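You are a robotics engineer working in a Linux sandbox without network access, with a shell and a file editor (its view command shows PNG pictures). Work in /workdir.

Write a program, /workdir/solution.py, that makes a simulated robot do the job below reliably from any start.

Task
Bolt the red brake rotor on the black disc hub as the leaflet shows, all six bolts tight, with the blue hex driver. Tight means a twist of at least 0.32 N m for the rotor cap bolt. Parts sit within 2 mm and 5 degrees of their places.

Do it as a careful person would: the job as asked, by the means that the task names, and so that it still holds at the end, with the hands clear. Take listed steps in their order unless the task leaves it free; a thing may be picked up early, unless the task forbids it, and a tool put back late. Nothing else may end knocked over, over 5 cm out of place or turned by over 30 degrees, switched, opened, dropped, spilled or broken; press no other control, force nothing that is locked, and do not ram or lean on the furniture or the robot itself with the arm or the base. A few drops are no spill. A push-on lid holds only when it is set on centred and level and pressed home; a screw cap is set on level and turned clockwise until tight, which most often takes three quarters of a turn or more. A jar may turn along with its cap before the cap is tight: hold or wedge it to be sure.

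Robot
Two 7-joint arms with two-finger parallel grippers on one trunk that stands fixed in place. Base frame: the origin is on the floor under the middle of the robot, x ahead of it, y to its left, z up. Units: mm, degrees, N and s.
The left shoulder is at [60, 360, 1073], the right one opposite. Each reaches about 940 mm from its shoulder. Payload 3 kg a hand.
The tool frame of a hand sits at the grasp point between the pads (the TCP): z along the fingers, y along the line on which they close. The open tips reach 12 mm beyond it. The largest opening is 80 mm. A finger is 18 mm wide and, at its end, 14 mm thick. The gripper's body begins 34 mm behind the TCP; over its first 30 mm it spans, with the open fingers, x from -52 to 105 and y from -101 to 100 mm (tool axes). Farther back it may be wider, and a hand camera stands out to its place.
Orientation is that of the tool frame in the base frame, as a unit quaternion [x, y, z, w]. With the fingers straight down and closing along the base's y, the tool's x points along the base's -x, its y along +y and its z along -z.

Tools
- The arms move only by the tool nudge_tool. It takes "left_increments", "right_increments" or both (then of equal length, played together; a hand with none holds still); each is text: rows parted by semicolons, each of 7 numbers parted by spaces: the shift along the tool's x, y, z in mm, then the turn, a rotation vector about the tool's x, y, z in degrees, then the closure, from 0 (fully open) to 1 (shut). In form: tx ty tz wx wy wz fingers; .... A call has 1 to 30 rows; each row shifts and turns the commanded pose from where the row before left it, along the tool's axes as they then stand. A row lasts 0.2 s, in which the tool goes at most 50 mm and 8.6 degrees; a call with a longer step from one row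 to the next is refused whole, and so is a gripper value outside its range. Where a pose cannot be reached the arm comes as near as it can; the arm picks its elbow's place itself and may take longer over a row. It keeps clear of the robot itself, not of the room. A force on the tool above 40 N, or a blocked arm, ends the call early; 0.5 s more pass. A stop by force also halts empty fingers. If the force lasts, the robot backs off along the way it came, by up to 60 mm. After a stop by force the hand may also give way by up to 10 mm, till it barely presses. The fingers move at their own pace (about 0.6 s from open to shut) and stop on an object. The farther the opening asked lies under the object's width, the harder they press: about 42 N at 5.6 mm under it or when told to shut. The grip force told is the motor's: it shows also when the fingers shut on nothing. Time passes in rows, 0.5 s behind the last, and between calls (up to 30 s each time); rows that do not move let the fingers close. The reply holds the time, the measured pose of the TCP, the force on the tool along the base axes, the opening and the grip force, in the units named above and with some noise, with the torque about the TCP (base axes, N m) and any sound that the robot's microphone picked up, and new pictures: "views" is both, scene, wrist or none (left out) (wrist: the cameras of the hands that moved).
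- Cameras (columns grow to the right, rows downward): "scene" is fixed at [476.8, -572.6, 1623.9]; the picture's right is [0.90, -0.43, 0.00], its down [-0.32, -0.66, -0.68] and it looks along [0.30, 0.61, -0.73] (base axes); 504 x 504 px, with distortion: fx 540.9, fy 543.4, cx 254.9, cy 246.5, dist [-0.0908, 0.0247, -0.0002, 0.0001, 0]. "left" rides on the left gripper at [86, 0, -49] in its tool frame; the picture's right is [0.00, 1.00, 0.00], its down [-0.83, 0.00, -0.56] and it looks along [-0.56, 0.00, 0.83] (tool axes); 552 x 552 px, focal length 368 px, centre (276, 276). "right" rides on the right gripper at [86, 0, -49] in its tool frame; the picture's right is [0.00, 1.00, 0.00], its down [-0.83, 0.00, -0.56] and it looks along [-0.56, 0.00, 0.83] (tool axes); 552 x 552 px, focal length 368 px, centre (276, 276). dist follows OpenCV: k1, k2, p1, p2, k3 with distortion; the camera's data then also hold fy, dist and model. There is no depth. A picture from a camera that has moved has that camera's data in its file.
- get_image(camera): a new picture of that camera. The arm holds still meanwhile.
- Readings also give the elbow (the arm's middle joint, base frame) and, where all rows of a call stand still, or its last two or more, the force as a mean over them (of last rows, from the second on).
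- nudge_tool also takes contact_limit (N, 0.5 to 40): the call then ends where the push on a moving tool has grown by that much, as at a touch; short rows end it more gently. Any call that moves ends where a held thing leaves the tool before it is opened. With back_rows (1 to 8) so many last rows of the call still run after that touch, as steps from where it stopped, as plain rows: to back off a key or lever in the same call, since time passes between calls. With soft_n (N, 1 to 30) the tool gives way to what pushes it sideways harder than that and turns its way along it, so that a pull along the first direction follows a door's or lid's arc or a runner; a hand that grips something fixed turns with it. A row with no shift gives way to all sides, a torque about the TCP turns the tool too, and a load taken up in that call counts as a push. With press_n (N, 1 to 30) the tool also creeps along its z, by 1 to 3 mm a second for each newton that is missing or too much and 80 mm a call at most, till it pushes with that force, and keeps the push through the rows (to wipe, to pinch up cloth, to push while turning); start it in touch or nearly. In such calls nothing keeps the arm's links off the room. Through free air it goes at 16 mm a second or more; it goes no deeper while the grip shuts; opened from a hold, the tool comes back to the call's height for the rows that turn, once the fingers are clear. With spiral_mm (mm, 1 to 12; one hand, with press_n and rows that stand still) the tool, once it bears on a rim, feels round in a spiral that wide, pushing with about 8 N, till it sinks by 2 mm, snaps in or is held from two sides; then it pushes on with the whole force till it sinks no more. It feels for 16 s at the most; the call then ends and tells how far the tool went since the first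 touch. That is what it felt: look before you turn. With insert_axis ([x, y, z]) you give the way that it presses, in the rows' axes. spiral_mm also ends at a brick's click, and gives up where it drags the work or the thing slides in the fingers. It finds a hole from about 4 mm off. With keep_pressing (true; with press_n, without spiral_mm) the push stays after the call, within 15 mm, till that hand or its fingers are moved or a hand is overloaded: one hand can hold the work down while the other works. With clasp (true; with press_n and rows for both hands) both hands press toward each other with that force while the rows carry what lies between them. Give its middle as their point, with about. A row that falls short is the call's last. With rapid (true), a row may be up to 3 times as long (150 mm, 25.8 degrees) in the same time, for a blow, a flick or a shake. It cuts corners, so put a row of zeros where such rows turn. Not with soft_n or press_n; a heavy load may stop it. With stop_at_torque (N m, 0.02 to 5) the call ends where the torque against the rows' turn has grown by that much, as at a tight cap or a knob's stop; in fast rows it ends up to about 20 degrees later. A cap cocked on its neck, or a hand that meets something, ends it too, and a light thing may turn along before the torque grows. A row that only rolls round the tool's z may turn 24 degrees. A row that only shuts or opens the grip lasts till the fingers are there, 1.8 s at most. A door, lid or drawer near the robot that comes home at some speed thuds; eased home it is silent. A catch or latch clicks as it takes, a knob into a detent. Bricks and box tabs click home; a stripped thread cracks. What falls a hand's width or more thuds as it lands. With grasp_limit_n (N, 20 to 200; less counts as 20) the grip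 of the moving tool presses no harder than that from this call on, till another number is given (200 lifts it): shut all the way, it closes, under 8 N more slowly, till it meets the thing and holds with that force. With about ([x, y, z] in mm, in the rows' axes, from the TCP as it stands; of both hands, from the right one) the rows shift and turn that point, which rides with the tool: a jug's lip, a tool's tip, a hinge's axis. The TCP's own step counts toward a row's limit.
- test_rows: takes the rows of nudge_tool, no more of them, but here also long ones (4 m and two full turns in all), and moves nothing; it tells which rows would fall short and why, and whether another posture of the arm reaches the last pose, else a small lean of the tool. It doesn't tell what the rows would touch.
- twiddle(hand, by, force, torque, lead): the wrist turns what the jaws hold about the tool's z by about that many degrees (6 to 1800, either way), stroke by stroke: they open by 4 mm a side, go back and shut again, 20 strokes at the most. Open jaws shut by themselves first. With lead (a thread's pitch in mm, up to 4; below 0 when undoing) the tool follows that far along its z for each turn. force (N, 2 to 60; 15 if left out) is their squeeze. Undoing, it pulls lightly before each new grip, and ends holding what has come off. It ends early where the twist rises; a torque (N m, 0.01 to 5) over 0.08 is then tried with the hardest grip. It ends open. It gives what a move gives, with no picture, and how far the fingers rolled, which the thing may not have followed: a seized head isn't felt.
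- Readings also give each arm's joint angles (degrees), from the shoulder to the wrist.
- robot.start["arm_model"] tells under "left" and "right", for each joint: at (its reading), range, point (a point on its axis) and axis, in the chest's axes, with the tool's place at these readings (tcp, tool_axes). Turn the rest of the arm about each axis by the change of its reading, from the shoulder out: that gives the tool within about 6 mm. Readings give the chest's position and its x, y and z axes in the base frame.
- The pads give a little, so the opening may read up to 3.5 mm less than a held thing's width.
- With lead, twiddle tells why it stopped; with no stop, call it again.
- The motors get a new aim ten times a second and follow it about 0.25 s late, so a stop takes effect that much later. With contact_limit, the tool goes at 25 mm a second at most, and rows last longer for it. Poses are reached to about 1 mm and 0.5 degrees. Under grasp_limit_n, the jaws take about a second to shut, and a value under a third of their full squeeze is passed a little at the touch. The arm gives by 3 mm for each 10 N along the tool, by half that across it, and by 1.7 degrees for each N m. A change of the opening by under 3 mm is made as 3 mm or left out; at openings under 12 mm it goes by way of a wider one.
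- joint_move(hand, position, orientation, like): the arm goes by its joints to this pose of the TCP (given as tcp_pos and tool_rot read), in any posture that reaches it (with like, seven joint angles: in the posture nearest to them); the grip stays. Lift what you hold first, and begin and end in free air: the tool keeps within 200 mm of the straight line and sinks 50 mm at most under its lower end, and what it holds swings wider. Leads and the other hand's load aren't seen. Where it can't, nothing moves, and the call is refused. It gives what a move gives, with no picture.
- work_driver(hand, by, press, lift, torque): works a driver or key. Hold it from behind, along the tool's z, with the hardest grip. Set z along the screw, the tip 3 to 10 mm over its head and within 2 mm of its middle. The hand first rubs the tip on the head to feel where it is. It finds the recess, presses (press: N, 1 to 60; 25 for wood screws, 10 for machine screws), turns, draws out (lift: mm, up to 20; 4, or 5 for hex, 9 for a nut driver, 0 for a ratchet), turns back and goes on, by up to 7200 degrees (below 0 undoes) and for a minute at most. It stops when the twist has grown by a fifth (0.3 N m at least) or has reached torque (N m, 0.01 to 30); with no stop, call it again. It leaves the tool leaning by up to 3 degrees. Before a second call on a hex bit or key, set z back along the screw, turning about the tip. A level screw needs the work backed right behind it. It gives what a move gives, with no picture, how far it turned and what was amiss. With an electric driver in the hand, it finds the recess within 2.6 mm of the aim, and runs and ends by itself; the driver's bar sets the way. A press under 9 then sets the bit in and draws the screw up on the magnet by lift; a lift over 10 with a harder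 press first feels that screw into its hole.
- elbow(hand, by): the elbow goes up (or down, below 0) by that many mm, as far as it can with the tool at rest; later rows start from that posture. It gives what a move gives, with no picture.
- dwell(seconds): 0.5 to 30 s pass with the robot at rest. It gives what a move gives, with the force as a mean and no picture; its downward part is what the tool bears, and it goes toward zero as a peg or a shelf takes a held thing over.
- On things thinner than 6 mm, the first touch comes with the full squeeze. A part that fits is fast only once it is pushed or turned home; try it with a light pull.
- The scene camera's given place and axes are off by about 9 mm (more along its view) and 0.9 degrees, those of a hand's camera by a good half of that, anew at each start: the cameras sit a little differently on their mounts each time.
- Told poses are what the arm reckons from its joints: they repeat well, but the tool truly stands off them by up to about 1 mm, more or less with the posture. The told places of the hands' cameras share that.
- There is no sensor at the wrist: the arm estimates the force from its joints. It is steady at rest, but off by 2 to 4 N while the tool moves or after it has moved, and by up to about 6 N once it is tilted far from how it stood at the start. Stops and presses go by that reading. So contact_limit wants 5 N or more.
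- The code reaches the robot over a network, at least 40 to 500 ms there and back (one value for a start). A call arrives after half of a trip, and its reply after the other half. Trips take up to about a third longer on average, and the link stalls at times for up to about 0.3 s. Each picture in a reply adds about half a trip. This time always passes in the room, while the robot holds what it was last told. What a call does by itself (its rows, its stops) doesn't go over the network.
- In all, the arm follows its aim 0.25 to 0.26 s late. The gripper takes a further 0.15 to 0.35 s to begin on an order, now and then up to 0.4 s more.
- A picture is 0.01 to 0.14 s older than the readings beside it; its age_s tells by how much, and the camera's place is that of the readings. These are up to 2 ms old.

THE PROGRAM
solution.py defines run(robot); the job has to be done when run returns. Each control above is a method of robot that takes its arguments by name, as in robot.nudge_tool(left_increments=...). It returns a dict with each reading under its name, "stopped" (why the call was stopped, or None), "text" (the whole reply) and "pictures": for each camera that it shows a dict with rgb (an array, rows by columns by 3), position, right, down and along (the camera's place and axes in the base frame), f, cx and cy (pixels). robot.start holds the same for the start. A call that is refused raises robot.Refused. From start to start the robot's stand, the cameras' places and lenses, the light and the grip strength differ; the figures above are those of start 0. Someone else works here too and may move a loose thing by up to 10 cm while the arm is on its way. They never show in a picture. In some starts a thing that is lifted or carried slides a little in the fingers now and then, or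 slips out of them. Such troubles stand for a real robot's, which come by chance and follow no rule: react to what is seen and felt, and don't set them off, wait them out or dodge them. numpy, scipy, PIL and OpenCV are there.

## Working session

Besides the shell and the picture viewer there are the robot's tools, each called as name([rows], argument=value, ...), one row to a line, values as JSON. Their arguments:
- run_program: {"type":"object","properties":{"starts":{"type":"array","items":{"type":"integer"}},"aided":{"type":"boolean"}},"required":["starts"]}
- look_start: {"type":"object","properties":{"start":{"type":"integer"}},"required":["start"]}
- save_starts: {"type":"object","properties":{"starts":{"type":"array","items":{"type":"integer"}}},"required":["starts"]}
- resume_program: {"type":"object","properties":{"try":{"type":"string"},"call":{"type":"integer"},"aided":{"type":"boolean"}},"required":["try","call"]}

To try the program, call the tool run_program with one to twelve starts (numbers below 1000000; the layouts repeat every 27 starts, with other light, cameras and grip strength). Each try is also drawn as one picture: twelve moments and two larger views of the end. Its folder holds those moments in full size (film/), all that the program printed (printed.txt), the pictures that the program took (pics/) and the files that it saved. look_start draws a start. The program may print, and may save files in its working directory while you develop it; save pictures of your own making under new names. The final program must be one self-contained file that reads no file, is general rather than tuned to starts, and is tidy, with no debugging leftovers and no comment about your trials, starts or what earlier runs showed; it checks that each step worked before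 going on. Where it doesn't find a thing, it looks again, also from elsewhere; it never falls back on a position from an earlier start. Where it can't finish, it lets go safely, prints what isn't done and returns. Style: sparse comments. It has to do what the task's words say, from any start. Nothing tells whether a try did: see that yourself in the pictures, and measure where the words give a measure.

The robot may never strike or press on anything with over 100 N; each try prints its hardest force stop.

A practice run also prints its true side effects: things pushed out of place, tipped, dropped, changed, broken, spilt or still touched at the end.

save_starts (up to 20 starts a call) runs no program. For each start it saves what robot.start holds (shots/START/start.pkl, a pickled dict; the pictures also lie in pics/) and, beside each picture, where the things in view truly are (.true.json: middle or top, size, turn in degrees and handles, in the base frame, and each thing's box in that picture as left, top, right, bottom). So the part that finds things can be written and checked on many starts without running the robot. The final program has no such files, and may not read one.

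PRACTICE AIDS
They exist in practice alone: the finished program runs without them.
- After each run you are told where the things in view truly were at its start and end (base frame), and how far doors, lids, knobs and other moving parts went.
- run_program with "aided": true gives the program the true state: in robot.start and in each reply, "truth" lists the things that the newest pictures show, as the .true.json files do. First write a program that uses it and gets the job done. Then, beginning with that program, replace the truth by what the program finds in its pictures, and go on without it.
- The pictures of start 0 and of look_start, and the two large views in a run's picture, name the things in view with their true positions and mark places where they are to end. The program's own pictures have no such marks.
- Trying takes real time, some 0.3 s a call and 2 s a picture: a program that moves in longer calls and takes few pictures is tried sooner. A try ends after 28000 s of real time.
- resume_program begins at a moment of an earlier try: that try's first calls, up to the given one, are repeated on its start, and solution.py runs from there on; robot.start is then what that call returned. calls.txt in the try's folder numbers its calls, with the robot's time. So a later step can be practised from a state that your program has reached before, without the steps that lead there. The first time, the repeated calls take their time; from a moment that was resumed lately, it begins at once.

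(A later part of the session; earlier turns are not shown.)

```bash
cd /workdir; head -c 28000 dev/e_job.py
```

```text
# ---------------------------------------------------------------- the job

SHAPES = {
    'hub': np.vstack([circle(5, vec(z=15)), circle(9.5, vec(z=10)), circle(16, vec(z=4)), circle(29, vec(z=-18))]),
    'rotor': np.vstack([circle(r, n=r) for r in (80, 65, 50, 35)]),
    'rack': box((-7, 7), np.linspace(-82, 82, 15), [2]),
    'driver': np.vstack([box(np.arange(-39, 40, 6), (-8, 8), (9.5,)), box((-16, 0, 16), (-16, 0, 16), (-74,))])}
PLATE = [((-57, 57), (-62, 62), np.inf)]
LOOKOUTS = [(vec(), -10), (vec(0, 110), -40), (vec(0, -110), 30), (vec(100), 10), (vec(-100), 0)]
DRIVING_RANGE = 754.0
RIM_GRIPS = [hand_pose(polar(71.2, a, 2), a + side) for a in range(17, 360, 60) for side in (90, -90)]
ORDER = (0, 120, 240, 180, 60, 300)
BOLT_GRIPS = ((0, -3.5), (0, 3.5), (8, 4.0), (15, 4.5))
PECKS = [vec(), vec(), vec(0.6), vec(-0.6), vec(0, 0.6), vec(0, -0.6)]
STARTED, SOCKET, TIP_GAP = 10.0, 2.4, 0.8
WOUND_BACK = 185
PATIENCE = 6


def over_head(head, yaw, pitch, offset):
    """The fingertips end just short of a bolt head's underside; the bolt lies offset toward the camera."""
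    R = hand_pose(head, yaw, pitch).R
    depth = HEAD_HEIGHT - TIP_GAP - (9 - offset) * np.sin(np.radians(pitch))
    return Pose(head - UP * depth - R @ vec(offset, 0, FINGERTIP), R)


def seen(name, model, view, guesses, free=FLAT, reaches=(6, 4, 2.5, 2), least=0.45):
    """The model's pose in the picture, fitted from the first guess that leads to a good match, or else the best."""
    best, found = least, None
    for guess in guesses:
        pose = fit(model, [view], guess, free, reaches)
        score = match(model, [view], pose)
        if score >= best:
            best, found = score, pose
        if best > least + 0.12:
            break
    dbg('seen', name, found or pose, best if found else score, 'moved', (found or pose).p - guesses[0].p, 'tried', [g is guess for g in guesses].index(True))  #D
    if not found:
        raise Trouble(f'the {name} is not where it should be')
    return found


def slid(view, held, droops=(0,)):
    """The poses that a held thing may have come to in the fingers, the nearest first."""
    slides = sorted(box(droops, range(-24, 25, 4), (0, 4, 8, 12, -4)), key=lambda s: np.linalg.norm(s * [3, 1, 1]))
    return [view.tool @ Pose(vec(z=z), spin([x, y, 0])) @ held for x, y, z in slides]


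class Job:
    def __init__(self, robot):
        self.left, self.right = Arm(robot, 'left'), Arm(robot, 'right')
        self.at, self.board, self.first_hole = {}, None, None
        self.surveyed = self.mounted = self.inspected = False
        self.slots, self.heights, self.tight = list(SLOTS), [], 0

    def next_step(self):
        due, started = 3 if self.tight < 3 else 6, len(self.heights)
        driving = self.surveyed and self.tight < due <= started
        if self.right.holds == 'driver':
            return self.tighten if driving else self.return_driver
        if not self.surveyed:
            return self.survey
        if not self.mounted:
            return self.mount_rotor if self.room_for_hub(self.at['hub'].p) > -5 else self.move_hub
        if driving:
            return self.take_driver
        if self.right.holds:
            return self.start_bolt
        if started + len(self.slots) < 6:
            return self.check_bolt
        if started < 6:
            return self.take_bolt
        return None if self.inspected else self.inspect

    def obstacles(self, *without):
        return np.vstack([pose(SHAPES[name]) for name, pose in self.at.items() if name not in without])

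    # ------------------------------------------------------------ finding

    def seek(self, name, arm, centre, find, measure):
        """Looks round centre from one side after another, until a close look bears out what was found."""
        for shift, roll in LOOKOUTS:
            guess = find([arm.look_at(centre + shift, 380, roll)], centre + shift)
            pose = guess and measure(guess)
            if pose:
                self.at[name] = pose
                dbg(name, pose)  #D
                return pose
        raise Trouble(f'the {name} was not found')

    def calibrated(self, arm, model, views, guess):
        before = arm.mount.copy()
        pose = fit(model, views, guess, reaches=(8, 5, 3, 2), calibrate=True)
        dbg('cal', arm.mount, [match(model, [v], pose) for v in views])  #D
        if match(model, views, pose) > 0.5:
            return pose
        arm.mount[:] = before

    def locate_rotor(self, arm, centre, heights, distance, turns):
        def measure(guess):
            views = [arm.look_at(guess.p, distance, *turn) for turn in turns]
            guess = find_rotor(views[:1], guess.p, 40, guess.p[2] + np.arange(-20, 21, 10))
            return guess and self.calibrated(arm, ROTOR, views, guess)

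        return self.seek('rotor', arm, centre, lambda views, at: find_rotor(views, at, 200, heights), measure)

    def locate_rack(self, centre):
        def measure(guess):
            views = [self.right.look_at(guess.p, 240, *turn) for turn in ((0, 15), (-50,), (60,))]
            return self.calibrated(self.right, RACK, views, fit(RACK, views[:1], guess, FLAT, (10, 6)))

        heights = [self.board + RACK_HEIGHT]
        return self.seek('rack', self.right, centre, lambda views, at: find_rack(views, at, 220, heights), measure)

    def locate_driver(self, centre):
        def measure(guess):
            views = [self.right.look_at(guess.p, 180, roll) for roll in (70, 10)]
            pose = fit(HANDLE, views, guess, reaches=(10, 6, 3, 2))
            dbg('handle', match(HANDLE, views, pose))  #D
            return pose if match(HANDLE, views, pose) > 0.5 else None

        heights = [self.board - TIP[2]]
        return self.seek('driver', self.right, centre, lambda views, at: find_driver(views, at, 200, heights), measure)

    def measure_hub(self, arm, guess):
        views = [arm.look_at(guess.p, 170, roll, 8) for roll in (-30, 30)]
        pose = fit_hub(views, guess)
        dbg('hub', pose, match(HUB_HOLES, views, pose), match(HUB_BODY, views, pose))  #D
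        return pose if match(HUB_HOLES, views, pose) > 0.45 else None

    def locate_hub(self, arm, centre):
        z = self.board + HUB_HEIGHT
        return self.seek('hub', arm, vec(centre[0], centre[1], z - 40),
                         lambda views, at: find_hub(views, at, 130, z), lambda guess: self.measure_hub(arm, guess))

    def locate_assembly(self):
        hub = self.at['hub']
        rotor = self.locate_rotor(self.right, hub.p, [hub.p[2] + 2], 190, ((10, 15), (-60,), (90,), (170,)))
        self.at['rotor'] = upright(rotor.p, hub.yaw + wrap(rotor.yaw - hub.yaw, 60))
        self.at['hub'] = self.at['rotor'].moved(-2 * UP)

    def hub_is_covered(self):
        return 'hub' in self.at and np.linalg.norm(self.at['rotor'].p - self.at['hub'].p) < 40

    def survey(self):
        for arm in (self.left, self.right):
            if arm.holds != 'bolt':
                arm.let_go()
            arm.park()
        if self.mounted:
            self.locate_assembly()
        else:
            heights = np.arange(800, 881, 16) if self.board is None else self.board + np.arange(0, 140, 15)
            rotor = self.locate_rotor(self.left, vec(720, 180, 840), heights, 235, ((0, 12), (-50,), (50,)))
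            self.board = self.board or rotor.p[2] - PEG_HEIGHT
            self.left.floor = self.right.floor = self.board + HUB_HEIGHT + 50
            self.left.park()
        rack = self.locate_rack(vec(700, -170, self.board))
        self.locate_driver(vec(rack.p[0] + 80, rack.p[1], self.board + 80))
        if not self.hub_is_covered():
            self.locate_hub(self.right, self.at['hub'].p if 'hub' in self.at else (rotor.p + rack.p) / 2 + vec(30))
        self.surveyed = True

    # ------------------------------------------------------------ the hub

    def room_for_plate(self, p):
        yaw = self.at['rack'].yaw
        return gap(PLATE, upright(p, yaw + wrap(self.at['hub'].yaw + 30 - yaw, 60)).inverse()(self.obstacles('hub')))

    def room_for_hub(self, p):
        """The least margin of the hub at p: to the driver's upright reach, the other things and the board's edge."""
        rack = self.at['rack']
        return min(DRIVING_RANGE - level(p - self.right.shoulder), self.room_for_plate(p) - 5,
                   min(level(p - rack(slot)) for slot in SLOTS) - 128, level(p - self.at['driver'].p) - 125,
                   rack.inverse()(p)[0] + 42)

    def move_hub(self):
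        hub = self.at['hub']
        places = [p for p in hub.p + box(np.arange(-240, 121, 3), np.arange(-150, 151, 3), [0])
                  if DRIVING_RANGE - 50 < level(p - self.right.shoulder) < DRIVING_RANGE]
        place = max(places, key=lambda p: min(self.room_for_hub(p), 10) - 0.01 * level(p - hub.p))
        dbg('place', place, self.room_for_hub(place))  #D
        if self.room_for_hub(place) < -2:
            raise Trouble('there is no room for the hub within reach')
        corners = [hub.p + (place - hub.p) * share for share in (0.5, vec(1, 0), vec(0, 1))]
        corner = max(corners, key=lambda corner: min(self.room_for_plate(p) for end in (hub.p, place)
                                                     for p in np.linspace(corner, end, 6, endpoint=False)))
        arm = min(self.left, self.right, key=lambda arm: level(hub.p - arm.shoulder))
        if arm is self.left:
            self.right.park()
            hub = self.measure_hub(arm, hub) or self.locate_hub(arm, hub.p)
        flange = hub.p - UP * 13.3
        grip = Pose(flange, arm.leaned(hand_pose(flange + UP * 25, arm.yaw_at(flange, 0)), flange + UP * 25).R)
        arm.open(80)
        arm.travel(arm.leaned(grip @ Pose(vec(z=-45)), flange), hold=2)
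        shift = seen('hub', HUB_BODY + HUB_HOLES, arm.look(), [hub], reaches=(4, 2), least=0.38).p - hub.p
        if arm.touch(grip.moved(shift), 5, 8):
            raise Trouble('the fingers met something over the hub')
        arm.shut('hub')
        for lift in range(14, 31, 4):
            arm.go(grip.moved(shift + UP * lift), mm=2, hold=6)
            if arm.pose.p[2] > grip.p[2] + 6:
                break
        way = [grip.moved((p - hub.p) * [1, 1, 0] + UP * 14) for p in (corner, place)]
        blocked = arm.go(*way, mm=5, contact_limit=8)
        arm.go(Pose([*arm.aim.p[:2], grip.p[2]], grip.R), mm=1.5, hold=2)
        self.at['hub'] = hub.moved(arm.aim.p - grip.p)
        arm.open(80)
        arm.go(arm.aim @ Pose(vec(z=-45)), mm=12)
        if blocked:
            raise Trouble('the hub met something')

    # ------------------------------------------------------------ the rotor

    def take_rotor(self, seat):
        """Takes the rotor by its brake track, between two spokes; gives its pose in the hand."""
        arm, rotor, others = self.left, self.at['rotor'], self.obstacles('rotor')

        def merit(grip):
            tools = [rotor @ grip, seat @ grip, Pose([*rotor(grip.p)[:2], arm.floor], rotor.R @ grip.R)]
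            if not all(map(arm.reaches, tools)):
                return -np.inf
            return min(min(hand_clearance(t, others) for t in tools), 20) - 0.02 * level(tools[0].p - arm.shoulder)

        grip = max(RIM_GRIPS, key=merit)
        dbg('grip', grip, merit(grip))  #D
        arm.open(28)
        arm.travel((rotor @ grip).moved(UP * 30), hold=2)
        rotor = seen('rotor', ROTOR, arm.look(), [rotor])
        if arm.touch(rotor @ grip, 4, 8):
            raise Trouble('the fingers met the rotor')
        arm.shut('rotor')
        arm.go(arm.aim.moved(UP * 20), mm=4)
        return grip.inverse()

    def mount_rotor(self):
        arm, hub = self.left, self.at['hub']
        self.right.park()
        if not self.hub_is_covered():
            hub = self.at['hub'] = self.measure_hub(arm, hub) or self.locate_hub(arm, hub.p)
        if self.room_for_hub(hub.p) < -8:
            raise Trouble('the hub stands badly for the work')
        yaw = self.at['rotor'].yaw
        seat = upright(hub.p + 2 * UP, yaw + wrap(hub.yaw - yaw, 60))
        held = self.take_rotor(seat)
        arm.travel((seat @ held.inverse()).moved(UP * 30), mm=25, degrees=5, hold=2)
        for height in (6, 4.5):
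            view = arm.look()
            held = view.tool.inverse() @ seen('rotor', ROTOR, view, slid(view, held, (0, -5, 5)), FREE)
            arm.go((seat @ held.inverse()).moved(UP * height), mm=3, hold=2, contact_limit=7)
        for _ in range(2):
            arm.touch((seat @ held.inverse()).moved(-UP * 3.5), 0.6, 6)
            rest = arm.pose(held.p)[2] - seat.p[2]
            dbg('set', rest, arm.pose @ held)  #D
            if rest < 1:
                break
        if not -2.4 < rest < 3.5:
            raise Trouble('the rotor does not come to rest on the hub')
        arm.open(27)
        arm.go(arm.aim.moved(UP * 25), mm=5)
        views = [arm.look_at(hub.p, 190, roll, 5) for roll in (-30, 30)]
        rotor, cap = fit(ROTOR, views, seat, FREE), fit(CAP, views, hub, (0, 1))
        dbg('mounted', rotor, match(ROTOR, views, rotor), cap, match(CAP, views, cap), hub)  #D
        if match(ROTOR, views, rotor) < 0.45 or np.linalg.norm(rotor.p - cap.p - 2 * UP) > 1.2 or rotor.tilt > 1.5:
            raise Trouble('the rotor is not seated')
        self.at['rotor'], self.mounted = rotor, True
        self.first_hole = min(HOLES, key=lambda a: abs(wrap(hub.yaw + a - self.at['rack'].yaw + 90)))
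        arm.park()
        self.locate_assembly()

    # ------------------------------------------------------------ the bolts

    def hole(self, number, height=0.0):
        """A point over one of the holes, that high above the rotor."""
        return self.at['rotor'](polar(HOLE_RADIUS, self.first_hole + ORDER[number], height))

    def see_rotor(self, view):
        self.at['rotor'] = seen('rotor', ROTOR, view, [self.at['rotor']], LEVEL, least=0.4)

    def plan_bolt(self, head, neighbours):
        """How to take this bolt and how to hold it over its hole, clear of everything else."""
        arm, others, hole = self.right, self.obstacles(), self.hole(len(self.heights), STARTED)
        inward = bearing(self.at['rotor'].p - hole)
        for pitch, offset in BOLT_GRIPS:
            places = [over_head(hole, inward + 180 * (offset > 0) + turn, pitch, offset) for turn in (0, 10, -10)]
            place = next(filter(arm.reaches, places), None)
            picks = [over_head(head, self.at['rack'].yaw + yaw, pitch, offset) for yaw in range(0, 360, 10)
                     if abs(wrap(yaw - 90, 180)) > 15]
            rooms = {p: min(hand_clearance(p.moved(UP * z), others) for z in (0, 15)) for p in picks
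                     if arm.reaches(p) and finger_clearance(p, 13.5, neighbours) > 1.9}
            if place and max(rooms.values(), default=0) > 8:
                dbg('plan', pitch, offset, max(rooms.values()))  #D
                return max(rooms, key=lambda p: min(rooms[p], 25) - abs(arm.split(p) - arm.split(place))[6] / 60), place
        raise Trouble('there is no room for the hand at the rack')

    def take_bolt(self):
        arm, rack = self.right, self.at['rack']
        slot, *others = sorted(self.slots, key=lambda slot: -level(rack(slot) - self.at['hub'].p))
        head = rack(slot) + UP * HEAD_HEIGHT
        neighbours = np.reshape([rack(circle(4, other + UP * 3)) for other in others], (-1, 3))
        pick, self.place = self.plan_bolt(head, neighbours)
        arm.open(13.5)
        arm.travel(pick.moved(UP * 16), hold=2)
        view = arm.look()
        rack = seen('rack', RACK + [head_at(s + UP * HEAD_HEIGHT) for s in self.slots], view, [rack], least=0.4)
        bolt = seen('bolt', HEAD, view, [Pose(rack(slot) + UP * HEAD_HEIGHT)], (0, 1), (4, 2))
        pick = pick.moved(bolt.p - head)
        arm.go(pick.moved(UP * 3), mm=4)
        if not arm.touch(pick.moved(-UP * 4), 0.7) or abs(arm.pose.p[2] - pick.p[2] + TIP_GAP) > 2:
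            raise Trouble('the rack was not felt where it was seen')
        dbg('felt', arm.pose.p - pick.p)  #D
        bolt.p[2] += arm.pose.p[2] - pick.p[2] + TIP_GAP
        arm.go(arm.aim.moved(UP * TIP_GAP))
        arm.shut('bolt')
        self.bolt = Pose(arm.pose.inverse()(bolt.p) * [1, 0, 1], self.place.R.T)
        arm.go(arm.aim.moved(UP * 13), mm=3)
        self.slots = others

    def start_bolt(self):
        arm, R, number = self.right, self.place.R, len(self.heights)
        arm.travel(Pose(self.hole(number, BOLT_LENGTH + 4) - R @ self.bolt.p, R), mm=30, hold=2)
        for miss in PECKS:
            view = arm.look()
            self.see_rotor(view)
            view.hide((view.tool @ self.bolt)(cylinder(3.5, -HEAD_HEIGHT, 0)))
            self.bolt = view.tool.inverse() @ seen('bolt', SHANK, view, [view.tool @ self.bolt], (0, 1), (5, 3, 2), 0.2)
            goal = Pose(self.hole(number, BOLT_LENGTH) + R @ (miss - self.bolt.p), R)
            arm.settle(goal.moved(UP * 1.5))
            arm.touch(goal.moved(-UP * 6), 0.6)
            dbg('depth', goal.p[2] - arm.pose.p[2], arm.pose.p - goal.p, self.bolt)  #D
            if goal.p[2] - arm.pose.p[2] > 1.2:
                arm.open(13.5)
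                arm.go(arm.aim.moved(UP * 22), mm=4)
                return
            arm.go(goal.moved(UP * 3), mm=2, hold=2)
        raise Trouble('the bolt does not enter its hole')

    def check_bolt(self):
        arm, number = self.right, len(self.heights)
        above = Pose(self.hole(number, STARTED + 22) - self.place.R @ self.bolt.p, self.place.R)
        (arm.go if level(arm.aim.p - above.p) < 5 else arm.travel)(above, hold=2)
        view = arm.look()
        self.see_rotor(view)
        head = self.hole(number, STARTED)
        if level(seen('bolt', HEAD, view, [Pose(head)], (0, 1), (4, 2)).p - head) > 1.5:
            raise Trouble('the bolt does not stand in its hole')
        self.heights.append(STARTED)

    # ------------------------------------------------------------ the driver

    def see_driver(self, view):
        """Finds the driver in the hand: its handle, its tip, and from both its lean."""
        for _ in range(2):
            handle = seen('driver', HANDLE, view, slid(view, self.handle), (0, 1, 2))
            ends = [handle @ Pose(TIP + vec(x)) for x in sorted(range(-15, 16, 3), key=abs)]
            tip = seen('bit', SHAFT, view, ends, (0, 1), (6, 4, 2), 0.62)
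            lean = np.degrees(np.cross(unit(tip.p - handle.p), handle.R[:, 2]))
            self.handle = view.tool.inverse() @ handle.moved(0, lean)
        self.tip = self.handle(TIP)
        dbg('driver', self.handle, self.tip)  #D

    def take_driver(self):
        arm, driver, others = self.right, self.at['driver'], self.obstacles('driver')
        grips = [arm.leaned(hand_pose(driver.p, driver.yaw + turn), driver(TIP)) for turn in (0, 180)]
        grip = max(filter(arm.can_roll, grips), key=lambda g: min(hand_clearance(g, others), 20) + arm.split(g)[6] / 200)
        arm.open(40)
        arm.travel(arm.leaned(grip.moved(UP * 40), grip.p), hold=2)
        self.at['driver'] = seen('driver', HANDLE, arm.look(), [driver])
        grip = self.at['driver'] @ driver.inverse() @ grip
        if arm.touch(grip, 5, 8):
            raise Trouble('the fingers met the driver')
        arm.shut('driver')
        self.handle, tip = Pose(vec(), DOWN), self.at['driver'](TIP)
        self.tip, self.block = self.handle(TIP), upright(tip + UP * BLOCK_HEIGHT, self.at['rack'].yaw)
        arm.go(*(arm.leaned(grip.moved(UP * z), tip + UP * z) for z in (20, 40, 64)), mm=6, hold=2)
        self.see_driver(arm.look())

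    def over_screw(self, point):
        """The hand, wound back for a stroke, with the tip at this point."""
        arm = self.right
        R = hand_pose(point, arm.yaw_at(point, WOUND_BACK)).R
        return arm.leaned(Pose(point - R @ self.tip + UP * 4, R), point).moved(-UP * 4)

    def torque_up(self, slack_width):
        """Turns on in small steps until the handle prises the fingers apart or the twist is high."""
        arm = self.right
        rest = arm.twist
        for _ in range(10):
            if not arm.can_roll(arm.aim @ Pose(vec(), rot('z', 3.5))):
                break
            arm.roll(3.5, self.tip, 4, after=3)
            if arm.width > slack_width + 0.25 or arm.twist - rest > 0.75:
                return True
        return False

    def draw_bit(self, unwind):
        """A bit under twist sticks in its socket: unwind it first, and pull no harder than a touch."""
        arm = self.right
        for turn in (unwind, 4, -8, 12):
            arm.roll(-turn, self.tip, 6, after=1)
            if not arm.touch(arm.pose.moved(UP * 8), 2, 7):
                return
        raise Trouble('the bit sticks in the bolt')

    def tighten(self):
        arm, number, sunk = self.right, self.tight, False
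        arm.travel(self.over_screw(self.hole(number, self.heights[number] + 16)), mm=30)
        arm.go(self.over_screw(self.hole(number, self.heights[number] + 3)), mm=4, hold=2, contact_limit=8)
        for _ in range(16):
            before = self.heights[number]
            if not sunk:
                view = arm.look()
                self.see_rotor(view)
                self.see_driver(view)
                if self.handle.p[2] > 5 or self.handle.tilt > 2.5:
                    raise Trouble('the driver has slid in the fingers')
                slack_width = arm.width
            goal = self.over_screw(self.hole(number, before + 2.5))
            arm.aim.p[2] = arm.pose.p[2]
            arm.settle(goal)
            angle, step, torque = (300, 20, 0.6) if before > HEAD_HEIGHT + 1.5 else (240, 9, 0.35)
            stopped = arm.roll(angle, self.tip, step, before=[0] * 3, press_n=6, stop_at_torque=torque)
            height = arm.pose(self.tip)[2] + SOCKET - self.hole(number)[2]
            dbg('stroke', before, height, stopped)  #D
            if stopped and abs(height - HEAD_HEIGHT) < 2.3 and self.torque_up(slack_width):
                self.tight, self.heights[number] = number + 1, HEAD_HEIGHT
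                return self.draw_bit(11)
            sunk = 0.15 < before - height < 3.2
            if sunk:
                self.heights[number] = height
            if stopped:
                self.draw_bit(4)
            arm.roll(arm.split(arm.aim)[6] - arm.split(goal)[6], self.tip, 24, before=[0 if stopped else -10.5, 0])
        raise Trouble('the driver does not take the bolt')

    def return_driver(self):
        arm = self.right
        R = upright(vec(), arm.split(arm.source)[6]).R

        def at(depth):
            tip = self.block.p - UP * depth
            return arm.leaned(Pose(tip, R) @ Pose(-TIP) @ self.handle.inverse(), tip)

        arm.travel(at(-26), mm=30, hold=2)
        view = arm.look()
        self.see_driver(view)
        mouth = seen('block', BLOCK, view, [self.block])
        for miss in PECKS[1:]:
            self.block = mouth.moved(2 * R @ miss)
            arm.settle(at(-3))
            if not arm.touch(at(6), 1):
                break
            arm.go(at(-3))
        else:
            raise Trouble('the driver does not enter its block')
        arm.go(at(20), at(BLOCK_HEIGHT - 3), mm=4, contact_limit=8)
        arm.touch(at(BLOCK_HEIGHT + 3), 1)
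        dbg('stowed', arm.pose(self.tip) - self.block.p)  #D
        arm.open(40)
        arm.go(arm.leaned(arm.aim.moved(UP * 35), arm.aim.p), mm=8)

    # ------------------------------------------------------------ the end

    def inspect(self):
        views = [self.right.look_at(self.at['rotor'].p, 150, roll) for roll in (-30, 60, 150)]
        self.at['rotor'] = fit(ROTOR, views, self.at['rotor'])
        for number in range(6):
            heads = [fit(HEAD, views, Pose(self.hole(number, z)), (0, 1, 2), (4, 2)) for z in (HEAD_HEIGHT, STARTED)]
            head = max(heads, key=lambda head: match(HEAD, views, head))
            self.heights[number] = head.p[2] - self.hole(number)[2]
            dbg('head', number, head.p - self.hole(number), match(HEAD, views, head))  #D
            if match(HEAD, views, head) < 0.3 or self.heights[number] > HEAD_HEIGHT + 1.2:
                self.tight = min(self.tight, number)
        if self.tight < 6:
            raise Trouble('a bolt is not down on the rotor')
        self.inspected = True

    def finish(self):
        for arm in (self.left, self.right):
            for action in (arm.let_go, arm.park):
                try:
                    action()
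                except (Trouble, arm.robot.Refused) as trouble:
                    print(f'{action.__name__}: {trouble}')
        if self.inspected:
            print('Done: the rotor is on the hub and its six bolts are tight.')
        elif self.mounted:
            print(f'Not done: {len(self.heights)} of the 6 bolts are in and {self.tight} are tight.')
        else:
            print('Not done: the rotor is not on the hub and no bolt is in.')


def run(robot):
    job, troubles = Job(robot), 0
    while troubles < PATIENCE and (step := job.next_step()):
        try:
            step()
            mark(job, step.__name__)  #D
        except (Trouble, robot.Refused) as trouble:
            print(f'{step.__name__}: {trouble}')
            troubles += 1
            job.surveyed = False
            for arm in (job.left, job.right):
                arm.aim = arm.pose
            failed(job, trouble)  #D
    job.finish()
```

```bash
cd /workdir; cat dev/z_debug.py; cat dev/off.py; ls dev runs | head -120
```

```text
# ---------------------------------------------------------------- development only
import pickle, sys, time, traceback
np.set_printoptions(suppress=True, precision=2, linewidth=220)
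LOG, STATE = [], {'calls': 0, 'time': 0.0, 'seen': set(), 'out': open('trace.txt', 'w')}
Pose.__repr__ = lambda s: '<%.2f %.2f %.2f y%.2f t%.2f>' % (*s.p, s.yaw, s.tilt)


def dbg(*items):
    def show(v):
        return '%.2f' % v if isinstance(v, float) else '[%s]' % ' '.join(map(show, v)) if isinstance(v, (list, tuple)) else str(v)
    print('%4d %6.1f' % (STATE['calls'], STATE['time']), *map(show, items), file=STATE['out'], flush=True)


class Spy:
    def __init__(self, robot):
        self.robot, self.start, self.Refused = robot, robot.start, robot.Refused

    def __getattr__(self, name):
        def call(**kw):
            reply = getattr(self.robot, name)(**kw)
            STATE['calls'] += 1
            STATE['time'] = reply.get('time', STATE['time'])
            STATE['reply'] = reply
            if name == 'get_image':
                STATE['picture'] = reply['pictures'][kw['camera']]
                STATE['truth'] = reply.get('truth', [])
            return reply
        return call


_send, _look = Arm.send, Arm.look


def send(self, rows, **options):
    try:
        return _send(self, rows, **options)
    finally:
        r, s = STATE['reply'], self.side
        dbg('   ', s[0], sys._getframe(1).f_code.co_name, len(rows), self.pose, 'e', self.pose.p - self.aim.p, 'f', r[s + '_ft_force'], 'tw', float(self.twist), 'w', self.width, 'g', r[s + '_grasp_force'],
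            (r['stopped'] or '')[:100], 'OUT OF REACH' * ('out of reach' in r['text']), *[l for l in r['text'].split('\n') if 'sound' in l or 'first touch' in l])


def look(self):
    aim = self.aim
    view = _look(self)
    dbg('    look', len(LOG), 'e', view.tool.p - aim.p, Rotation.from_matrix(view.tool.R @ aim.R.T).as_rotvec(degrees=True), 'bias', self.bias)
    LOG.append(dict(side=self.side, mount=self.mount.copy(), width=self.width, truth=STATE['truth'], where=sys._getframe(1).f_code.co_name))
    pickle.dump(dict(LOG[-1], picture=STATE['picture']), open('v%03d.pkl' % (len(LOG) - 1), 'wb'))
    for t in STATE['truth']:
        key = str((t['name'], t['centre'], t['yaw'], t['tilt']))
        if key not in STATE['seen'] and any(w in t['name'] for w in ('brake rotor', 'hub', 'hex', 'bolt')) and t['centre'][2] != 825:
            STATE['seen'].add(key)
            dbg('        TRUE', t['name'], t['centre'], t['yaw'], t['tilt'], t['foot_top_z'])
    return view


Arm.send, Arm.look = send, look


def failed(job, trouble):
    dbg('##### TROUBLE', trouble)
    print('at call', STATE['calls'], STATE['time'])
    mark(job, 'trouble')
    for camera in ('scene', 'right'):
        for t in job.right.robot.get_image(camera=camera).get('truth', []):
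            dbg('        NOW', t['name'], t['centre'], t['yaw'], t['tilt'], t['foot_top_z']) if any(w in t['name'] for w in ('red brake', 'hub', 'hex', 'bolt')) and t['centre'][2] != 825 else 0


def mark(job, name):
    dbg('=====', name)
    def plain(v):
        return ('Pose', v.p, v.R) if isinstance(v, Pose) else {k: plain(x) for k, x in v.items()} if isinstance(v, dict) else v
    state = {k: plain(v) for k, v in vars(job).items() if not isinstance(v, Arm)}
    for arm in (job.left, job.right):
        state[arm.side] = {k: plain(v) for k, v in vars(arm).items() if k != 'robot'}
    pickle.dump((STATE['calls'], state), open('state_%04d_%s.pkl' % (STATE['calls'], name), 'wb'))


def restored(robot, state):
    def rich(v):
        return Pose(*v[1:]) if isinstance(v, tuple) and v and isinstance(v[0], str) and v[0] == 'Pose' else {k: rich(x) for k, x in v.items()} if isinstance(v, dict) else v
    STATE['calls'], state = state
    job = _Job.__new__(_Job)
    for side in ('left', 'right'):
        arm = Arm.__new__(Arm)
        vars(arm).update(rich(state.pop(side)), robot=robot)
        setattr(job, side, arm)
    vars(job).update(rich(state))
    return job


_run, _Job = run, Job


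def run(robot):
    _run(Spy(robot))
import glob, pickle, sys, re
exec(''.join(open(f'/workdir/dev/{n}.py').read() for n in ('a_head', 'b_vis', 'c_parts', 'd_arm', 'e_job')))
np.set_printoptions(suppress=True, precision=2, linewidth=220)
Pose.__repr__ = lambda s: '<%.2f %.2f %.2f y%.2f t%.2f>' % (*s.p, s.yaw, s.tilt)
def looks(pattern, where=None):
    for f in sorted(glob.glob(f'/workdir/runs/{pattern}/v*.pkl')):
        d = pickle.load(open(f, 'rb'))
        if where is None or d['where'] == where:
            v = View(d['picture'], d['mount'], d['width']); v.file, v.truth, v.side = f, d['truth'], d['side']
            yield v
def after(v, word):
    n = int(v.file[-7:-4]); lines = open(v.file[:-8] + 'trace.txt').read().split('\n')
    i = next(k for k, l in enumerate(lines) if f' look {n} ' in l)
    for l in lines[i + 1:]:
        if ' look ' in l: return
        if l[12:].startswith(word): return l[12:]
def pose_of(text):
    x, y, z, yaw = map(float, re.search(r'<(\S+) (\S+) (\S+) y(\S+) ', text).groups())
    return upright(vec(x, y, z), yaw)
def draw(v, parts, scale=3, crop=None):
    im = cv2.resize(v.rgb.astype(np.uint8), None, fx=scale, fy=scale, interpolation=cv2.INTER_CUBIC)
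    for model, pose in parts:
        e = find_edges(v, model, pose, 2)
        for uv in v.project(pose(e[:, :3])):
            cv2.circle(im, tuple(np.round((uv + .5) * scale - .5).astype(int)), 1, (0, 255, 0), -1)
    if crop is not None:
        c = (v.project(crop[0]) * scale).astype(int); h = crop[1] * scale
        im = cv2.copyMakeBorder(im, h, h, h, h, cv2.BORDER_CONSTANT)[max(c[1], 0):max(c[1], 0) + 2 * h, max(c[0], 0):max(c[0], 0) + 2 * h]
    return im
def sheet(ims, cols=4, name='/workdir/v/a.png'):
    h, w = max(i.shape[0] for i in ims), max(i.shape[1] for i in ims)
    out = np.zeros((h * -(-len(ims) // cols), w * cols, 3), np.uint8)
    for k, i in enumerate(ims):
        out[k // cols * h:k // cols * h + i.shape[0], k % cols * w:k % cols * w + i.shape[1]] = i
    cv2.imwrite(name, out[..., ::-1])
dev:
a_head.py
b_vis.py
base.py
c_parts.py
cal1.npy
calL.pkl
calR.pkl
d_arm.py
e1.py
e10.py
e2.py
e3.py
e4.py
e5.py
e6.py
e7.py
e8.py
e9.py
e_job.py
load.py
log.py
m1.py
m2.py
m3.py
m4.py
mont.py
multi.py
off.py
rect.npy
show.py
t1.py
t10.py
t11.py
t12.py
t13.py
t14.py
t15.py
t16.py
t2.py
t20.py
t21.py
t22.py
t23.py
t24.py
t25.py
t26.py
t27.py
t28.py
t3.py
t4.py
t5.py
t6.py
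t7.py
t8.py
t9.py
z_debug.py

runs:
003_start1
004_start1
005_start1
006_start1
007_start1
008_start1
009_start1
010_start1
011_start1
012_start1
013_start1
014_start1
015_start0
015_start10
015_start13
015_start2
015_start3
015_start4
015_start5
015_start7
016_start1
017_start0
017_start4
018_start0
018_start1
018_start2
018_start3
018_start4
018_start5
019_start3
020_start3
021_start3
022_start100
022_start101
022_start102
022_start103
022_start104
022_start105
022_start106
022_start107
022_start108
022_start109
022_start110
022_start111
023_start104
024_start108
025_start100
025_start101
025_start102
025_start104
025_start105
025_start106
025_start107
025_start108
025_start109
025_start110
025_start111
025_start2
026_start104
027_start104
028_start104
```

```bash
cd /workdir; cat solution.py | tail -90; ls runs/031_start104; cat runs/031_start104/printed.txt | head -60
```

```text
def look(self):
    aim = self.aim
    view = _look(self)
    dbg('    look', len(LOG), 'e', view.tool.p - aim.p, Rotation.from_matrix(view.tool.R @ aim.R.T).as_rotvec(degrees=True), 'bias', self.bias)
    LOG.append(dict(side=self.side, mount=self.mount.copy(), width=self.width, truth=STATE['truth'], where=sys._getframe(1).f_code.co_name))
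    pickle.dump(dict(LOG[-1], picture=STATE['picture']), open('v%03d.pkl' % (len(LOG) - 1), 'wb'))
    for t in STATE['truth']:
        key = str((t['name'], t['centre'], t['yaw'], t['tilt']))
        if key not in STATE['seen'] and any(w in t['name'] for w in ('brake rotor', 'hub', 'hex', 'bolt')) and t['centre'][2] != 825:
            STATE['seen'].add(key)
            dbg('        TRUE', t['name'], t['centre'], t['yaw'], t['tilt'], t['foot_top_z'])
    return view


Arm.send, Arm.look = send, look


def failed(job, trouble):
    dbg('##### TROUBLE', trouble)
    print('at call', STATE['calls'], STATE['time'])
    mark(job, 'trouble')
    for camera in ('scene', 'right'):
        for t in job.right.robot.get_image(camera=camera).get('truth', []):
            dbg('        NOW', t['name'], t['centre'], t['yaw'], t['tilt'], t['foot_top_z']) if any(w in t['name'] for w in ('red brake', 'hub', 'hex', 'bolt')) and t['centre'][2] != 825 else 0


def mark(job, name):
    dbg('=====', name)
    def plain(v):
        return ('Pose', v.p, v.R) if isinstance(v, Pose) else {k: plain(x) for k, x in v.items()} if isinstance(v, dict) else v
    state = {k: plain(v) for k, v in vars(job).items() if not isinstance(v, Arm)}
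    for arm in (job.left, job.right):
        state[arm.side] = {k: plain(v) for k, v in vars(arm).items() if k != 'robot'}
    pickle.dump((STATE['calls'], state), open('state_%04d_%s.pkl' % (STATE['calls'], name), 'wb'))


def restored(robot, state):
    def rich(v):
        return Pose(*v[1:]) if isinstance(v, tuple) and v and isinstance(v[0], str) and v[0] == 'Pose' else {k: rich(x) for k, x in v.items()} if isinstance(v, dict) else v
    STATE['calls'], state = state
    job = _Job.__new__(_Job)
    for side in ('left', 'right'):
        arm = Arm.__new__(Arm)
        vars(arm).update(rich(state.pop(side)), robot=robot)
        setattr(job, side, arm)
    vars(job).update(rich(state))
    return job


_run, _Job = run, Job


def run(robot):
    _run(Spy(robot))
import base64
_state = pickle.loads(base64.b64decode(b'gASVSAsAAAAAAABLIX2UKIwCYXSUfZQojAVyb3RvcpSMBFBvc2WUjBZudW1weS5fY29yZS5tdWx0aWFycmF5lIwMX3JlY29uc3RydWN0lJOUjAVudW1weZSMB25kYXJyYXmUk5RLAIWUQwFilIeUUpQoSwFLA4WUaAiMBWR0eXBllJOUjAJmOJSJiIeUUpQoSwOMATyUTk5OSv////9K/////0sAdJRiiUMYnZEV4e1WiUA9yeHRAqdhQL1SkN9MNIpAlHSUYmgHaApLAIWUaAyHlFKUKEsBSwNLA4aUaBSJQ0hbxVlAqYXvPzRHHADkCcY/AAAAAAAAAAAzRxwA5AnGv1vFWUCphe8/AAAAAAAAAAAAAAAAAAAAAAAAAAAAAAAAAAAAAAAA8D+UdJRih5SMBHJhY2uUaARoB2gKSwCFlGgMh5RSlChLAUsDhZRoFIlDGPRaiwCuG4dACoSZqhoBacCh8ktLyteJQJR0lGJoB2gKSwCFlGgMh5RSlChLAUsDSwOGlGgUiUNI/01Hs/7/7z8SzjtUmz1SPwAAAAAAAAAAEM47VJs9Ur//TUez/v/vPwAAAAAAAAAAAAAAAAAAAAAAAAAAAAAAAP7//////+8/lHSUYoeUjAZkcml2ZXKUaARoB2gKSwCFlGgMh5RSlChLAUsDhZRoFIlDGMwASqWWh4pA/HCyk4iBa8A9ar8nhtSMQJR0lGJoB2gKSwCFlGgMh5RSlChLAUsDSwOGlGgUiUNIRU0CIi91eT/G0Fh+1//vvwAAAAAAAAAAxtBYftf/7z9FTQIiL3V5PwAAAAAAAAAAAAAAAAAAAAAAAAAAAAAAAAAAAAAAAPA/lHSUYoeUjANodWKUaARoB2gKSwCFlGgMh5RSlChLAUsDhZRoFIlDGDcSbJvdEopAzQS0sYQCPsBoHUvw/guNQJR0lGJoB2gKSwCFlGgMh5RSlChLAUsDSwOGlGgUiUNIq486oCm46z9oGWc9K/rfPwAAAAAAAAAAaRlnPSv637+qjzqgKbjrPwAAAAAAAAAAAAAAAAAAAAAAAAAAAAAAAAAAAAAAAPA/lHSUYoeUdYwFYm9hcmSUaAWMBnNjYWxhcpSTlGgUQwi9UpDfTESJQJSGlFKUjApmaXJzdF9ob2xllE6MCHN1cnZleWVklIiMB21vdW50ZWSUiYwJaW5zcGVjdGVklImMBXNsb3RzlF2UKGgHaApLAIWUaAyHlFKUKEsBSwOFlGgUiUMYAAAAAAAAAAAAAAAAAIBRQAAAAAAAAAAAlHSUYmgHaApLAIWUaAyHlFKUKEsBSwOFlGgUiUMYAAAAAAAAAAAAAAAAAABFQAAAAAAAAAAAlHSUYmgHaApLAIWUaAyHlFKUKEsBSwOFlGgUiUMYAAAAAAAAAAAAAAAAAAAsQAAAAAAAAAAAlHSUYmgHaApLAIWUaAyHlFKUKEsBSwOFlGgUiUMYAAAAAAAAAAAAAAAAAAAswAAAAAAAAAAAlHSUYmgHaApLAIWUaAyHlFKUKEsBSwOFlGgUiUMYAAAAAAAAAAAAAAAAAABFwAAAAAAA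AAAAlHSUYmgHaApLAIWUaAyHlFKUKEsBSwOFlGgUiUMYAAAAAAAAAAAAAAAAAIBRwAAAAAAAAAAAlHSUYmWMB2hlaWdodHOUXZSMBXRpZ2h0lEsAjARsZWZ0lH2UKIwEc2lkZZRofYwEaGFuZJRK/////4wIc2hvdWxkZXKUaAdoCksAhZRoDIeUUpQoSwFLA4WUaBSJQxhmZmZmZuZNQDMzMzMzg3ZAAAAAAADEkECUdJRijAVtb3VudJRoB2gKSwCFlGgMh5RSlChLAUsGhZRoFIlDMBIyXlINggDAuk7m1TLDD8CxDNmtV4wDwIYhAdfv6+i/xUjH2xTKtL8m4EwuqfPHP5R0lGKMBGJpYXOUaAdoCksAhZRoDIeUUpQoSwFLA4WUaBSJQxgAHMMJFKnfP0DKpFkth+Y/AOjmeo7fyb+UdJRijAdjbG9zdXJllEcAAAAAAAAAAIwHb3BlbmluZ5RHQFQAAAAAAACMBWZsb29ylGhMaBRDCL1SkN9MnI5AlIaUUpSMBWhvbGRzlE6MBXdpZHRolEdAVAAAAAAAAIwEcG9zZZRoBGgHaApLAIWUaAyHlFKUKEsBSwOFlGgUiUMYx3ACReoPeUCYBeDJdg55QMkojAMx9ZFAlHSUYmgHaApLAIWUaAyHlFKUKEsBSwNLA4aUaBSJQ0is3g057//vv82zj3RIYnA/W8JXIfLG0L7Ns490SGJwP1ZWUQfr/+8/zbOPdEhiYL9bwlch8sbQvs2zj3RIYmC/rndDzvv/77+UdJRih5SMBXR3aXN0lGhMaBRDCCcDbZ0/xIS/lIaUUpSMA2FpbZRoBGgHaApLAIWUaAyHlFKUKEsBSwOFlGgUiUMYAAAAAAAAeUAAAAAAAAB5QAAAAAAA+JFAlHSUYmgHaApLAIWUaAyHlFKUKEsBSwNLA4aUaBSJQ0gAAAAAAADwvzmdUqJG35G8AAAAAAAAAAA5nVKiRt+RvAAAAAAAAPA/AAAAAAAAAAAAAAAAAAAAAAAAAAAAAAAAAAAAAAAA8L+UdJRih5SMBnNvdXJjZZRoBGgHaApLAIWUaAyHlFKUKEsBSwOFlGgUiUMYMzMzMzOLgkBmZmZmZpZpQGZmZmZmopFAlHSUYmgHaApLAIWUaAyHlFKUKEsBSwNLA4aUaBSJQ0gAAAAAAADwvwAAAAAAAAAAAAAAAAAAAAAAAAAAAAAAADBeQs77/+8/ff0QwExiYD8AAAAAAAAAAH39EMBMYmA/MF5Czvv/77+UdJRih5R1jAVyaWdodJR9lChof2jMaIBLAWiBaAdoCksAhZRoDIeUUpQoSwFLA4WUaBSJQxhmZmZmZuZNQM3MzMzMfHbAAAAAAADEkECUdJRiaIhoB2gKSwCFlGgMh5RSlChLAUsGhZRoFIlDMHGVfvgJ5w7A9zX1omVBDMB+iDCtRvzgv7Hr7f2mR9m/2WnTEceHor/M7AwHHQfYP5R0lGJoj2gHaApLAIWUaAyHlFKUKEsBSwOFlGgUiUMYAK3xHp0y8b/gVTOUHD3jPwCwMxVSA7Y/lHSUYmiWRwAAAAAAAAAAaJdHQFQAAAAAAABomGibaJxOaJ1HQFQAAAAAAABonmgEaAdoCksAhZRoDIeUUpQoSwFLA4WUaBSJQxg2v3RnE3CJQADuFfcfekjAYO2rZavOj0CUdJRiaAdoCksAhZRoDIeUUpQoSwFLA0sDhpRoFIlDSB56gTGd3uK///eQE3aL6b/vJXpe02W/P61VMJbQNOm/ZYrPa3BD4z9SQkatTMPAP1RRQ5fy1Ma/8drIHbrZk7+wT8oaD3vvv5R0lGKHlGisaExoFEMI0/OxvpVEwD+UhpRSlGiwaARoB2gKSwCFlGgMh5RSlChLAUsDhZRoFIlDGEuIJVMjcYlAd3j9isRrSMDVUdgHts+PQJR0lGJoB2gKSwCFlGgMh5RSlChLAUsDSwOGlGgUiUNICh2UKd7T4r/6RyQtK5Ppvzpks9Ihcb8/7+TKK58+6b/zzdoE3zjjP83yYkcRmcA/h4/4pHG1xr8h2rUgtheVv09f8vlHfO+/lHSUYoeUaL5oBGgHaApLAIWUaAyHlFKUKEsBSwOFlGgUiUMYZmZmZmauekAzMzMzM+NxwAAAAAAAOpJAlHSUYmgHaApLAIWUaAyHlFKUKEsBSwNLA4aUaBSJQ0gAAAAAAADwvwAAAAAAAAAAAAAAAAAAAAAAAAAAAAAAADBeQs77/+8/ff0QwExiYD8AAAAAAAAAAH39EMBMYmA/MF5Czvv/77+UdJRih5R1dYaULg=='))
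Job = lambda robot: restored(robot, _state)

def run(robot):
    robot = Spy(robot)
    job = restored(robot, _state)
    arm, hub = job.right, job.at['hub']
    def truth():
        for t in robot.get_image(camera='right')['truth']:
            if 'hub' in t['name']: print('   hub', t['centre'], t['yaw'], t['tilt'], t['foot_top_z']); return t
    def say(what):
        r = STATE['reply']
        print(what, 'e', arm.pose.p - arm.aim.p, 'f', r['right_ft_force'], 'w', arm.width, (r['stopped'] or '')[:70])
    for s, slide, back, shift in ((12, 0, 12, vec(-60)), (12, 4, 8, vec(-50, 30))):
        yaw = arm.yaw_at(hub.p, 0)
        R = hand_pose(hub.p, yaw, 40).R
        grip = Pose(hub.p + polar(-s, yaw, -18.3 - 4) - R @ vec(-9, 0, -4.75), R)
        arm.open(80)
        arm.travel(grip @ Pose(vec(z=-45)), hold=2)
        print(arm.touch(grip, 3, 8)); say('at')
        arm.open(40); say('closed')
        grip = grip.moved(polar(slide, yaw))
        for z in (2, 6, 12, 16, 22):
            arm.go(grip.moved(UP * z), mm=2, hold=3); say(z)
        truth()
        arm.go(grip.moved(shift + UP * 22), mm=5, hold=3); say('carried'); truth()
        arm.go(grip.moved(shift + UP * 12), grip.moved(shift + polar(-back, yaw, 2)), mm=1.5, hold=3); say('down'); truth()
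        arm.go(grip.moved(shift + polar(-back, yaw, 0)), mm=1.5, hold=3); say('down'); truth()
        arm.open(80)
        arm.go(arm.aim @ Pose(vec(z=-45)), mm=10); t = truth()
        print('offset', vec(*t['centre']) - hub.p - shift)
        hub = job.measure_hub(arm, hub.moved(shift + polar(-back, yaw)))
        print(hub)
calls.txt
film
film.png
pics
printed.txt
solution.py
trace.txt
v000.pkl
v001.pkl
False
at e [0.14 0.62 0.01] f [-0.5, -1.8, -0.8] w 80.0 
closed e [ 0.04  0.62 -0.09] f [-0.4, -1.8, -0.7] w 40.0 
2 e [ 0.04  0.52 -1.09] f [-1.6, -2.3, -4.5] w 40.0 
6 e [ 0.44  0.42 -4.79] f [-2.3, -2.9, -15.7] w 40.0 
12 e [ 1.34  0.22 -5.29] f [-0.2, -2.3, -19.0] w 40.0 
16 e [ 1.24  0.72 -6.19] f [-1.1, -0.7, -18.5] w 40.0 
22 e [ 1.34  0.02 -6.79] f [-3.4, -1.4, -17.5] w 40.0 
   hub [831.0, -33.0, 890.0] -90.0 10 [810.0, 970.0]
carried e [ 1.24  1.02 -5.59] f [-3.3, -2.0, -20.0] w 40.0 
   hub [771.0, -32.0, 891.0] -90.0 10 [810.0, 972.0]
down e [ 1.18 -0.48  0.41] f [-5.7, -5.4, -10.5] w 40.2 
   hub [763.0, -37.0, 878.0] -88.0 1 [809.0, 948.0]
down e [ 1.18 -1.08  1.31] f [-6.6, -6.0, -8.5] w 40.5 
   hub [763.0, -38.0, 878.0] -88.0 0 [809.0, 946.0]
   hub [725.0, -23.0, 899.0] -80.0 18 [808.0, 990.0]
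offset [-49.36   7.01 -30.5 ]
None
Traceback (most recent call last):
  File "solution.py", line 1226, in run
    yaw = arm.yaw_at(hub.p, 0)
                     ^^^^^
AttributeError: 'NoneType' object has no attribute 'p'
```

View /workdir/start0/pics/000_scene.png

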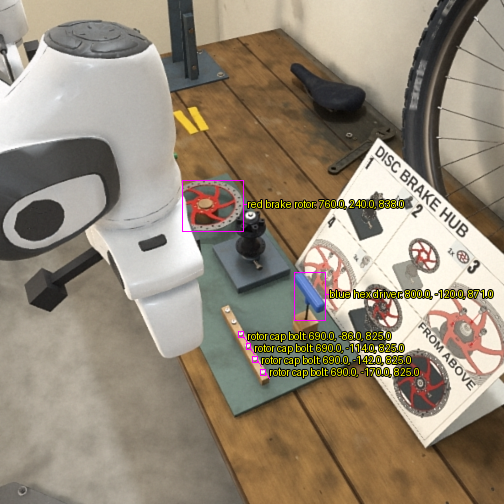

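```bash
cd /workdir; cat runs/031_start104/trace.txt | cut -c1-220; cat runs/031_start104/calls.txt | tail -25 | cut -c1-250; ls runs/031_start104/pics runs/031_start104/film
```

```text
  34   51.2     r go 1 <814.03 -48.90 1018.09 y-126.92 t10.39> e [-0.12 -0.06  0.12] f [-0.80 -1.50 0.30] tw 0.07 w 80.00 g 0.10  
  35   53.8     r go 10 <792.43 -47.20 932.19 y-157.07 t40.05> e [-0.74  0.35 -0.06] f [-2.70 -0.30 0.80] tw 0.15 w 80.00 g 0.00  
  36   57.5     r go 15 <819.93 -35.60 897.79 y-156.93 t40.04> e [0.14 0.62 0.01] f [-0.50 -1.80 -0.80] tw 0.23 w 80.00 g 0.00  
  37   58.7     r go 1 <819.83 -35.60 897.69 y-156.93 t40.04> e [ 0.04  0.62 -0.09] f [-0.40 -1.80 -0.70] tw 0.22 w 40.00 g 0.00  
  38   60.1     r go 4 <819.83 -35.70 898.69 y-157.08 t39.94> e [ 0.04  0.52 -1.09] f [-1.60 -2.30 -4.50] tw 0.20 w 40.00 g 0.00  
  39   61.7     r go 5 <820.23 -35.80 898.99 y-157.04 t39.98> e [ 0.44  0.42 -4.79] f [-2.30 -2.90 -15.70] tw 0.20 w 40.00 g 0.10  
  40   63.5     r go 6 <821.13 -36.00 904.49 y-157.07 t39.78> e [ 1.34  0.22 -5.29] f [-0.20 -2.30 -19.00] tw 0.16 w 40.00 g 0.20  
  41   65.1     r go 5 <821.03 -35.50 907.59 y-157.00 t39.85> e [ 1.24  0.72 -6.19] f [-1.10 -0.70 -18.50] tw 0.18 w 40.00 g 0.10  
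  42   66.9     r go 6 <821.13 -36.20 912.99 y-157.36 t39.85> e [ 1.34  0.02 -6.79] f [-3.40 -1.40 -17.50] tw 0.19 w 40.00 g 0.30  
  44   70.7     r go 15 <761.03 -35.20 914.19 y-157.32 t39.99> e [ 1.24  1.02 -5.59] f [-3.30 -2.00 -20.00] tw 0.23 w 40.00 g 0.60  
  46   75.7     r go 21 <749.93 -41.40 900.19 y-157.58 t40.49> e [ 1.18 -0.48  0.41] f [-5.70 -5.40 -10.50] tw 0.06 w 40.20 g 0.30  
  48   77.4     r go 5 <749.93 -42.00 899.09 y-157.58 t40.49> e [ 1.18 -1.08  1.31] f [-6.60 -6.00 -8.50] tw 0.07 w 40.50 g 0.40  
  50   79.2     r go 1 <752.33 -42.80 899.09 y-157.06 t40.55> e [ 3.58 -1.88  1.31] f [-0.50 -4.70 -10.30] tw 0.35 w 79.20 g 0.00  
  51   80.8     r go 5 <723.83 -50.40 927.99 y-156.18 t40.04> e [ 1.7   1.85 -4.26] f [-3.00 0.20 -16.50] tw 0.60 w 80.00 g 0.20  
  53   83.6     r go 10 <741.33 -32.10 1019.79 y174.47 t7.92> e [0.14 0.6  0.81] f [-2.40 -1.60 -0.20] tw 0.11 w 80.00 g 0.00  
  54   83.6     look 0 e [0.63 0.41 0.87] [ 0.08  0.05 -0.25] bias [-0.83  0.51  0.12]
  54   83.6         TRUE red brake rotor [810.00 140.00 838.00] -70.00 0 [837.00 839.00]
  54   83.6         TRUE blue hex driver [850.00 -220.00 871.00] -90.00 0 [809.00 933.00]
  55   86.3     r go 10 <750.57 -52.39 1019.82 y-125.06 t7.95> e [0.06 0.48 0.84] f [-2.20 -0.60 -0.30] tw 0.03 w 80.00 g 0.10  
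  56   86.3     look 1 e [-0.21  0.69  0.94] [-0.07 -0.06  0.12] bias [-0.97  0.61  0.17]
  56   86.3 hub <766.68 -31.61 927.63 y3.29 t0.00> 0.06 0.04
32 50.2 s nudge_tool
33 50.4 s get_image
34 51.2 s nudge_tool
35 53.8 s nudge_tool
36 57.5 s nudge_tool
37 58.7 s nudge_tool
38 60.1 s nudge_tool
39 61.7 s nudge_tool
40 63.5 s nudge_tool
41 65.1 s nudge_tool
42 66.9 s nudge_tool
43 67.0 s get_image
44 70.7 s nudge_tool
45 70.8 s get_image
46 75.7 s nudge_tool
47 75.8 s get_image
48 77.4 s nudge_tool
49 77.5 s get_image
50 79.2 s nudge_tool
51 80.8 s nudge_tool
52 80.9 s get_image
53 83.6 s nudge_tool
54 83.7 s get_image
55 86.3 s nudge_tool
56 86.5 s get_image
runs/031_start104/film:
00_50s.png
01_57s.png
02_57s.png
03_63s.png
04_71s.png
05_71s.png
06_76s.png
07_76s.png
08_81s.png
09_86s.png
10_86s.png
11_87s.png

runs/031_start104/pics:
042_right.json
042_right.png
054_right.json
054_right.png
057_right.json
057_right.png
059_right.json
059_right.png
062_right.json
062_right.png
066_right.json
066_right.png
068_right.json
068_right.png
071_right.json
071_right.png
```

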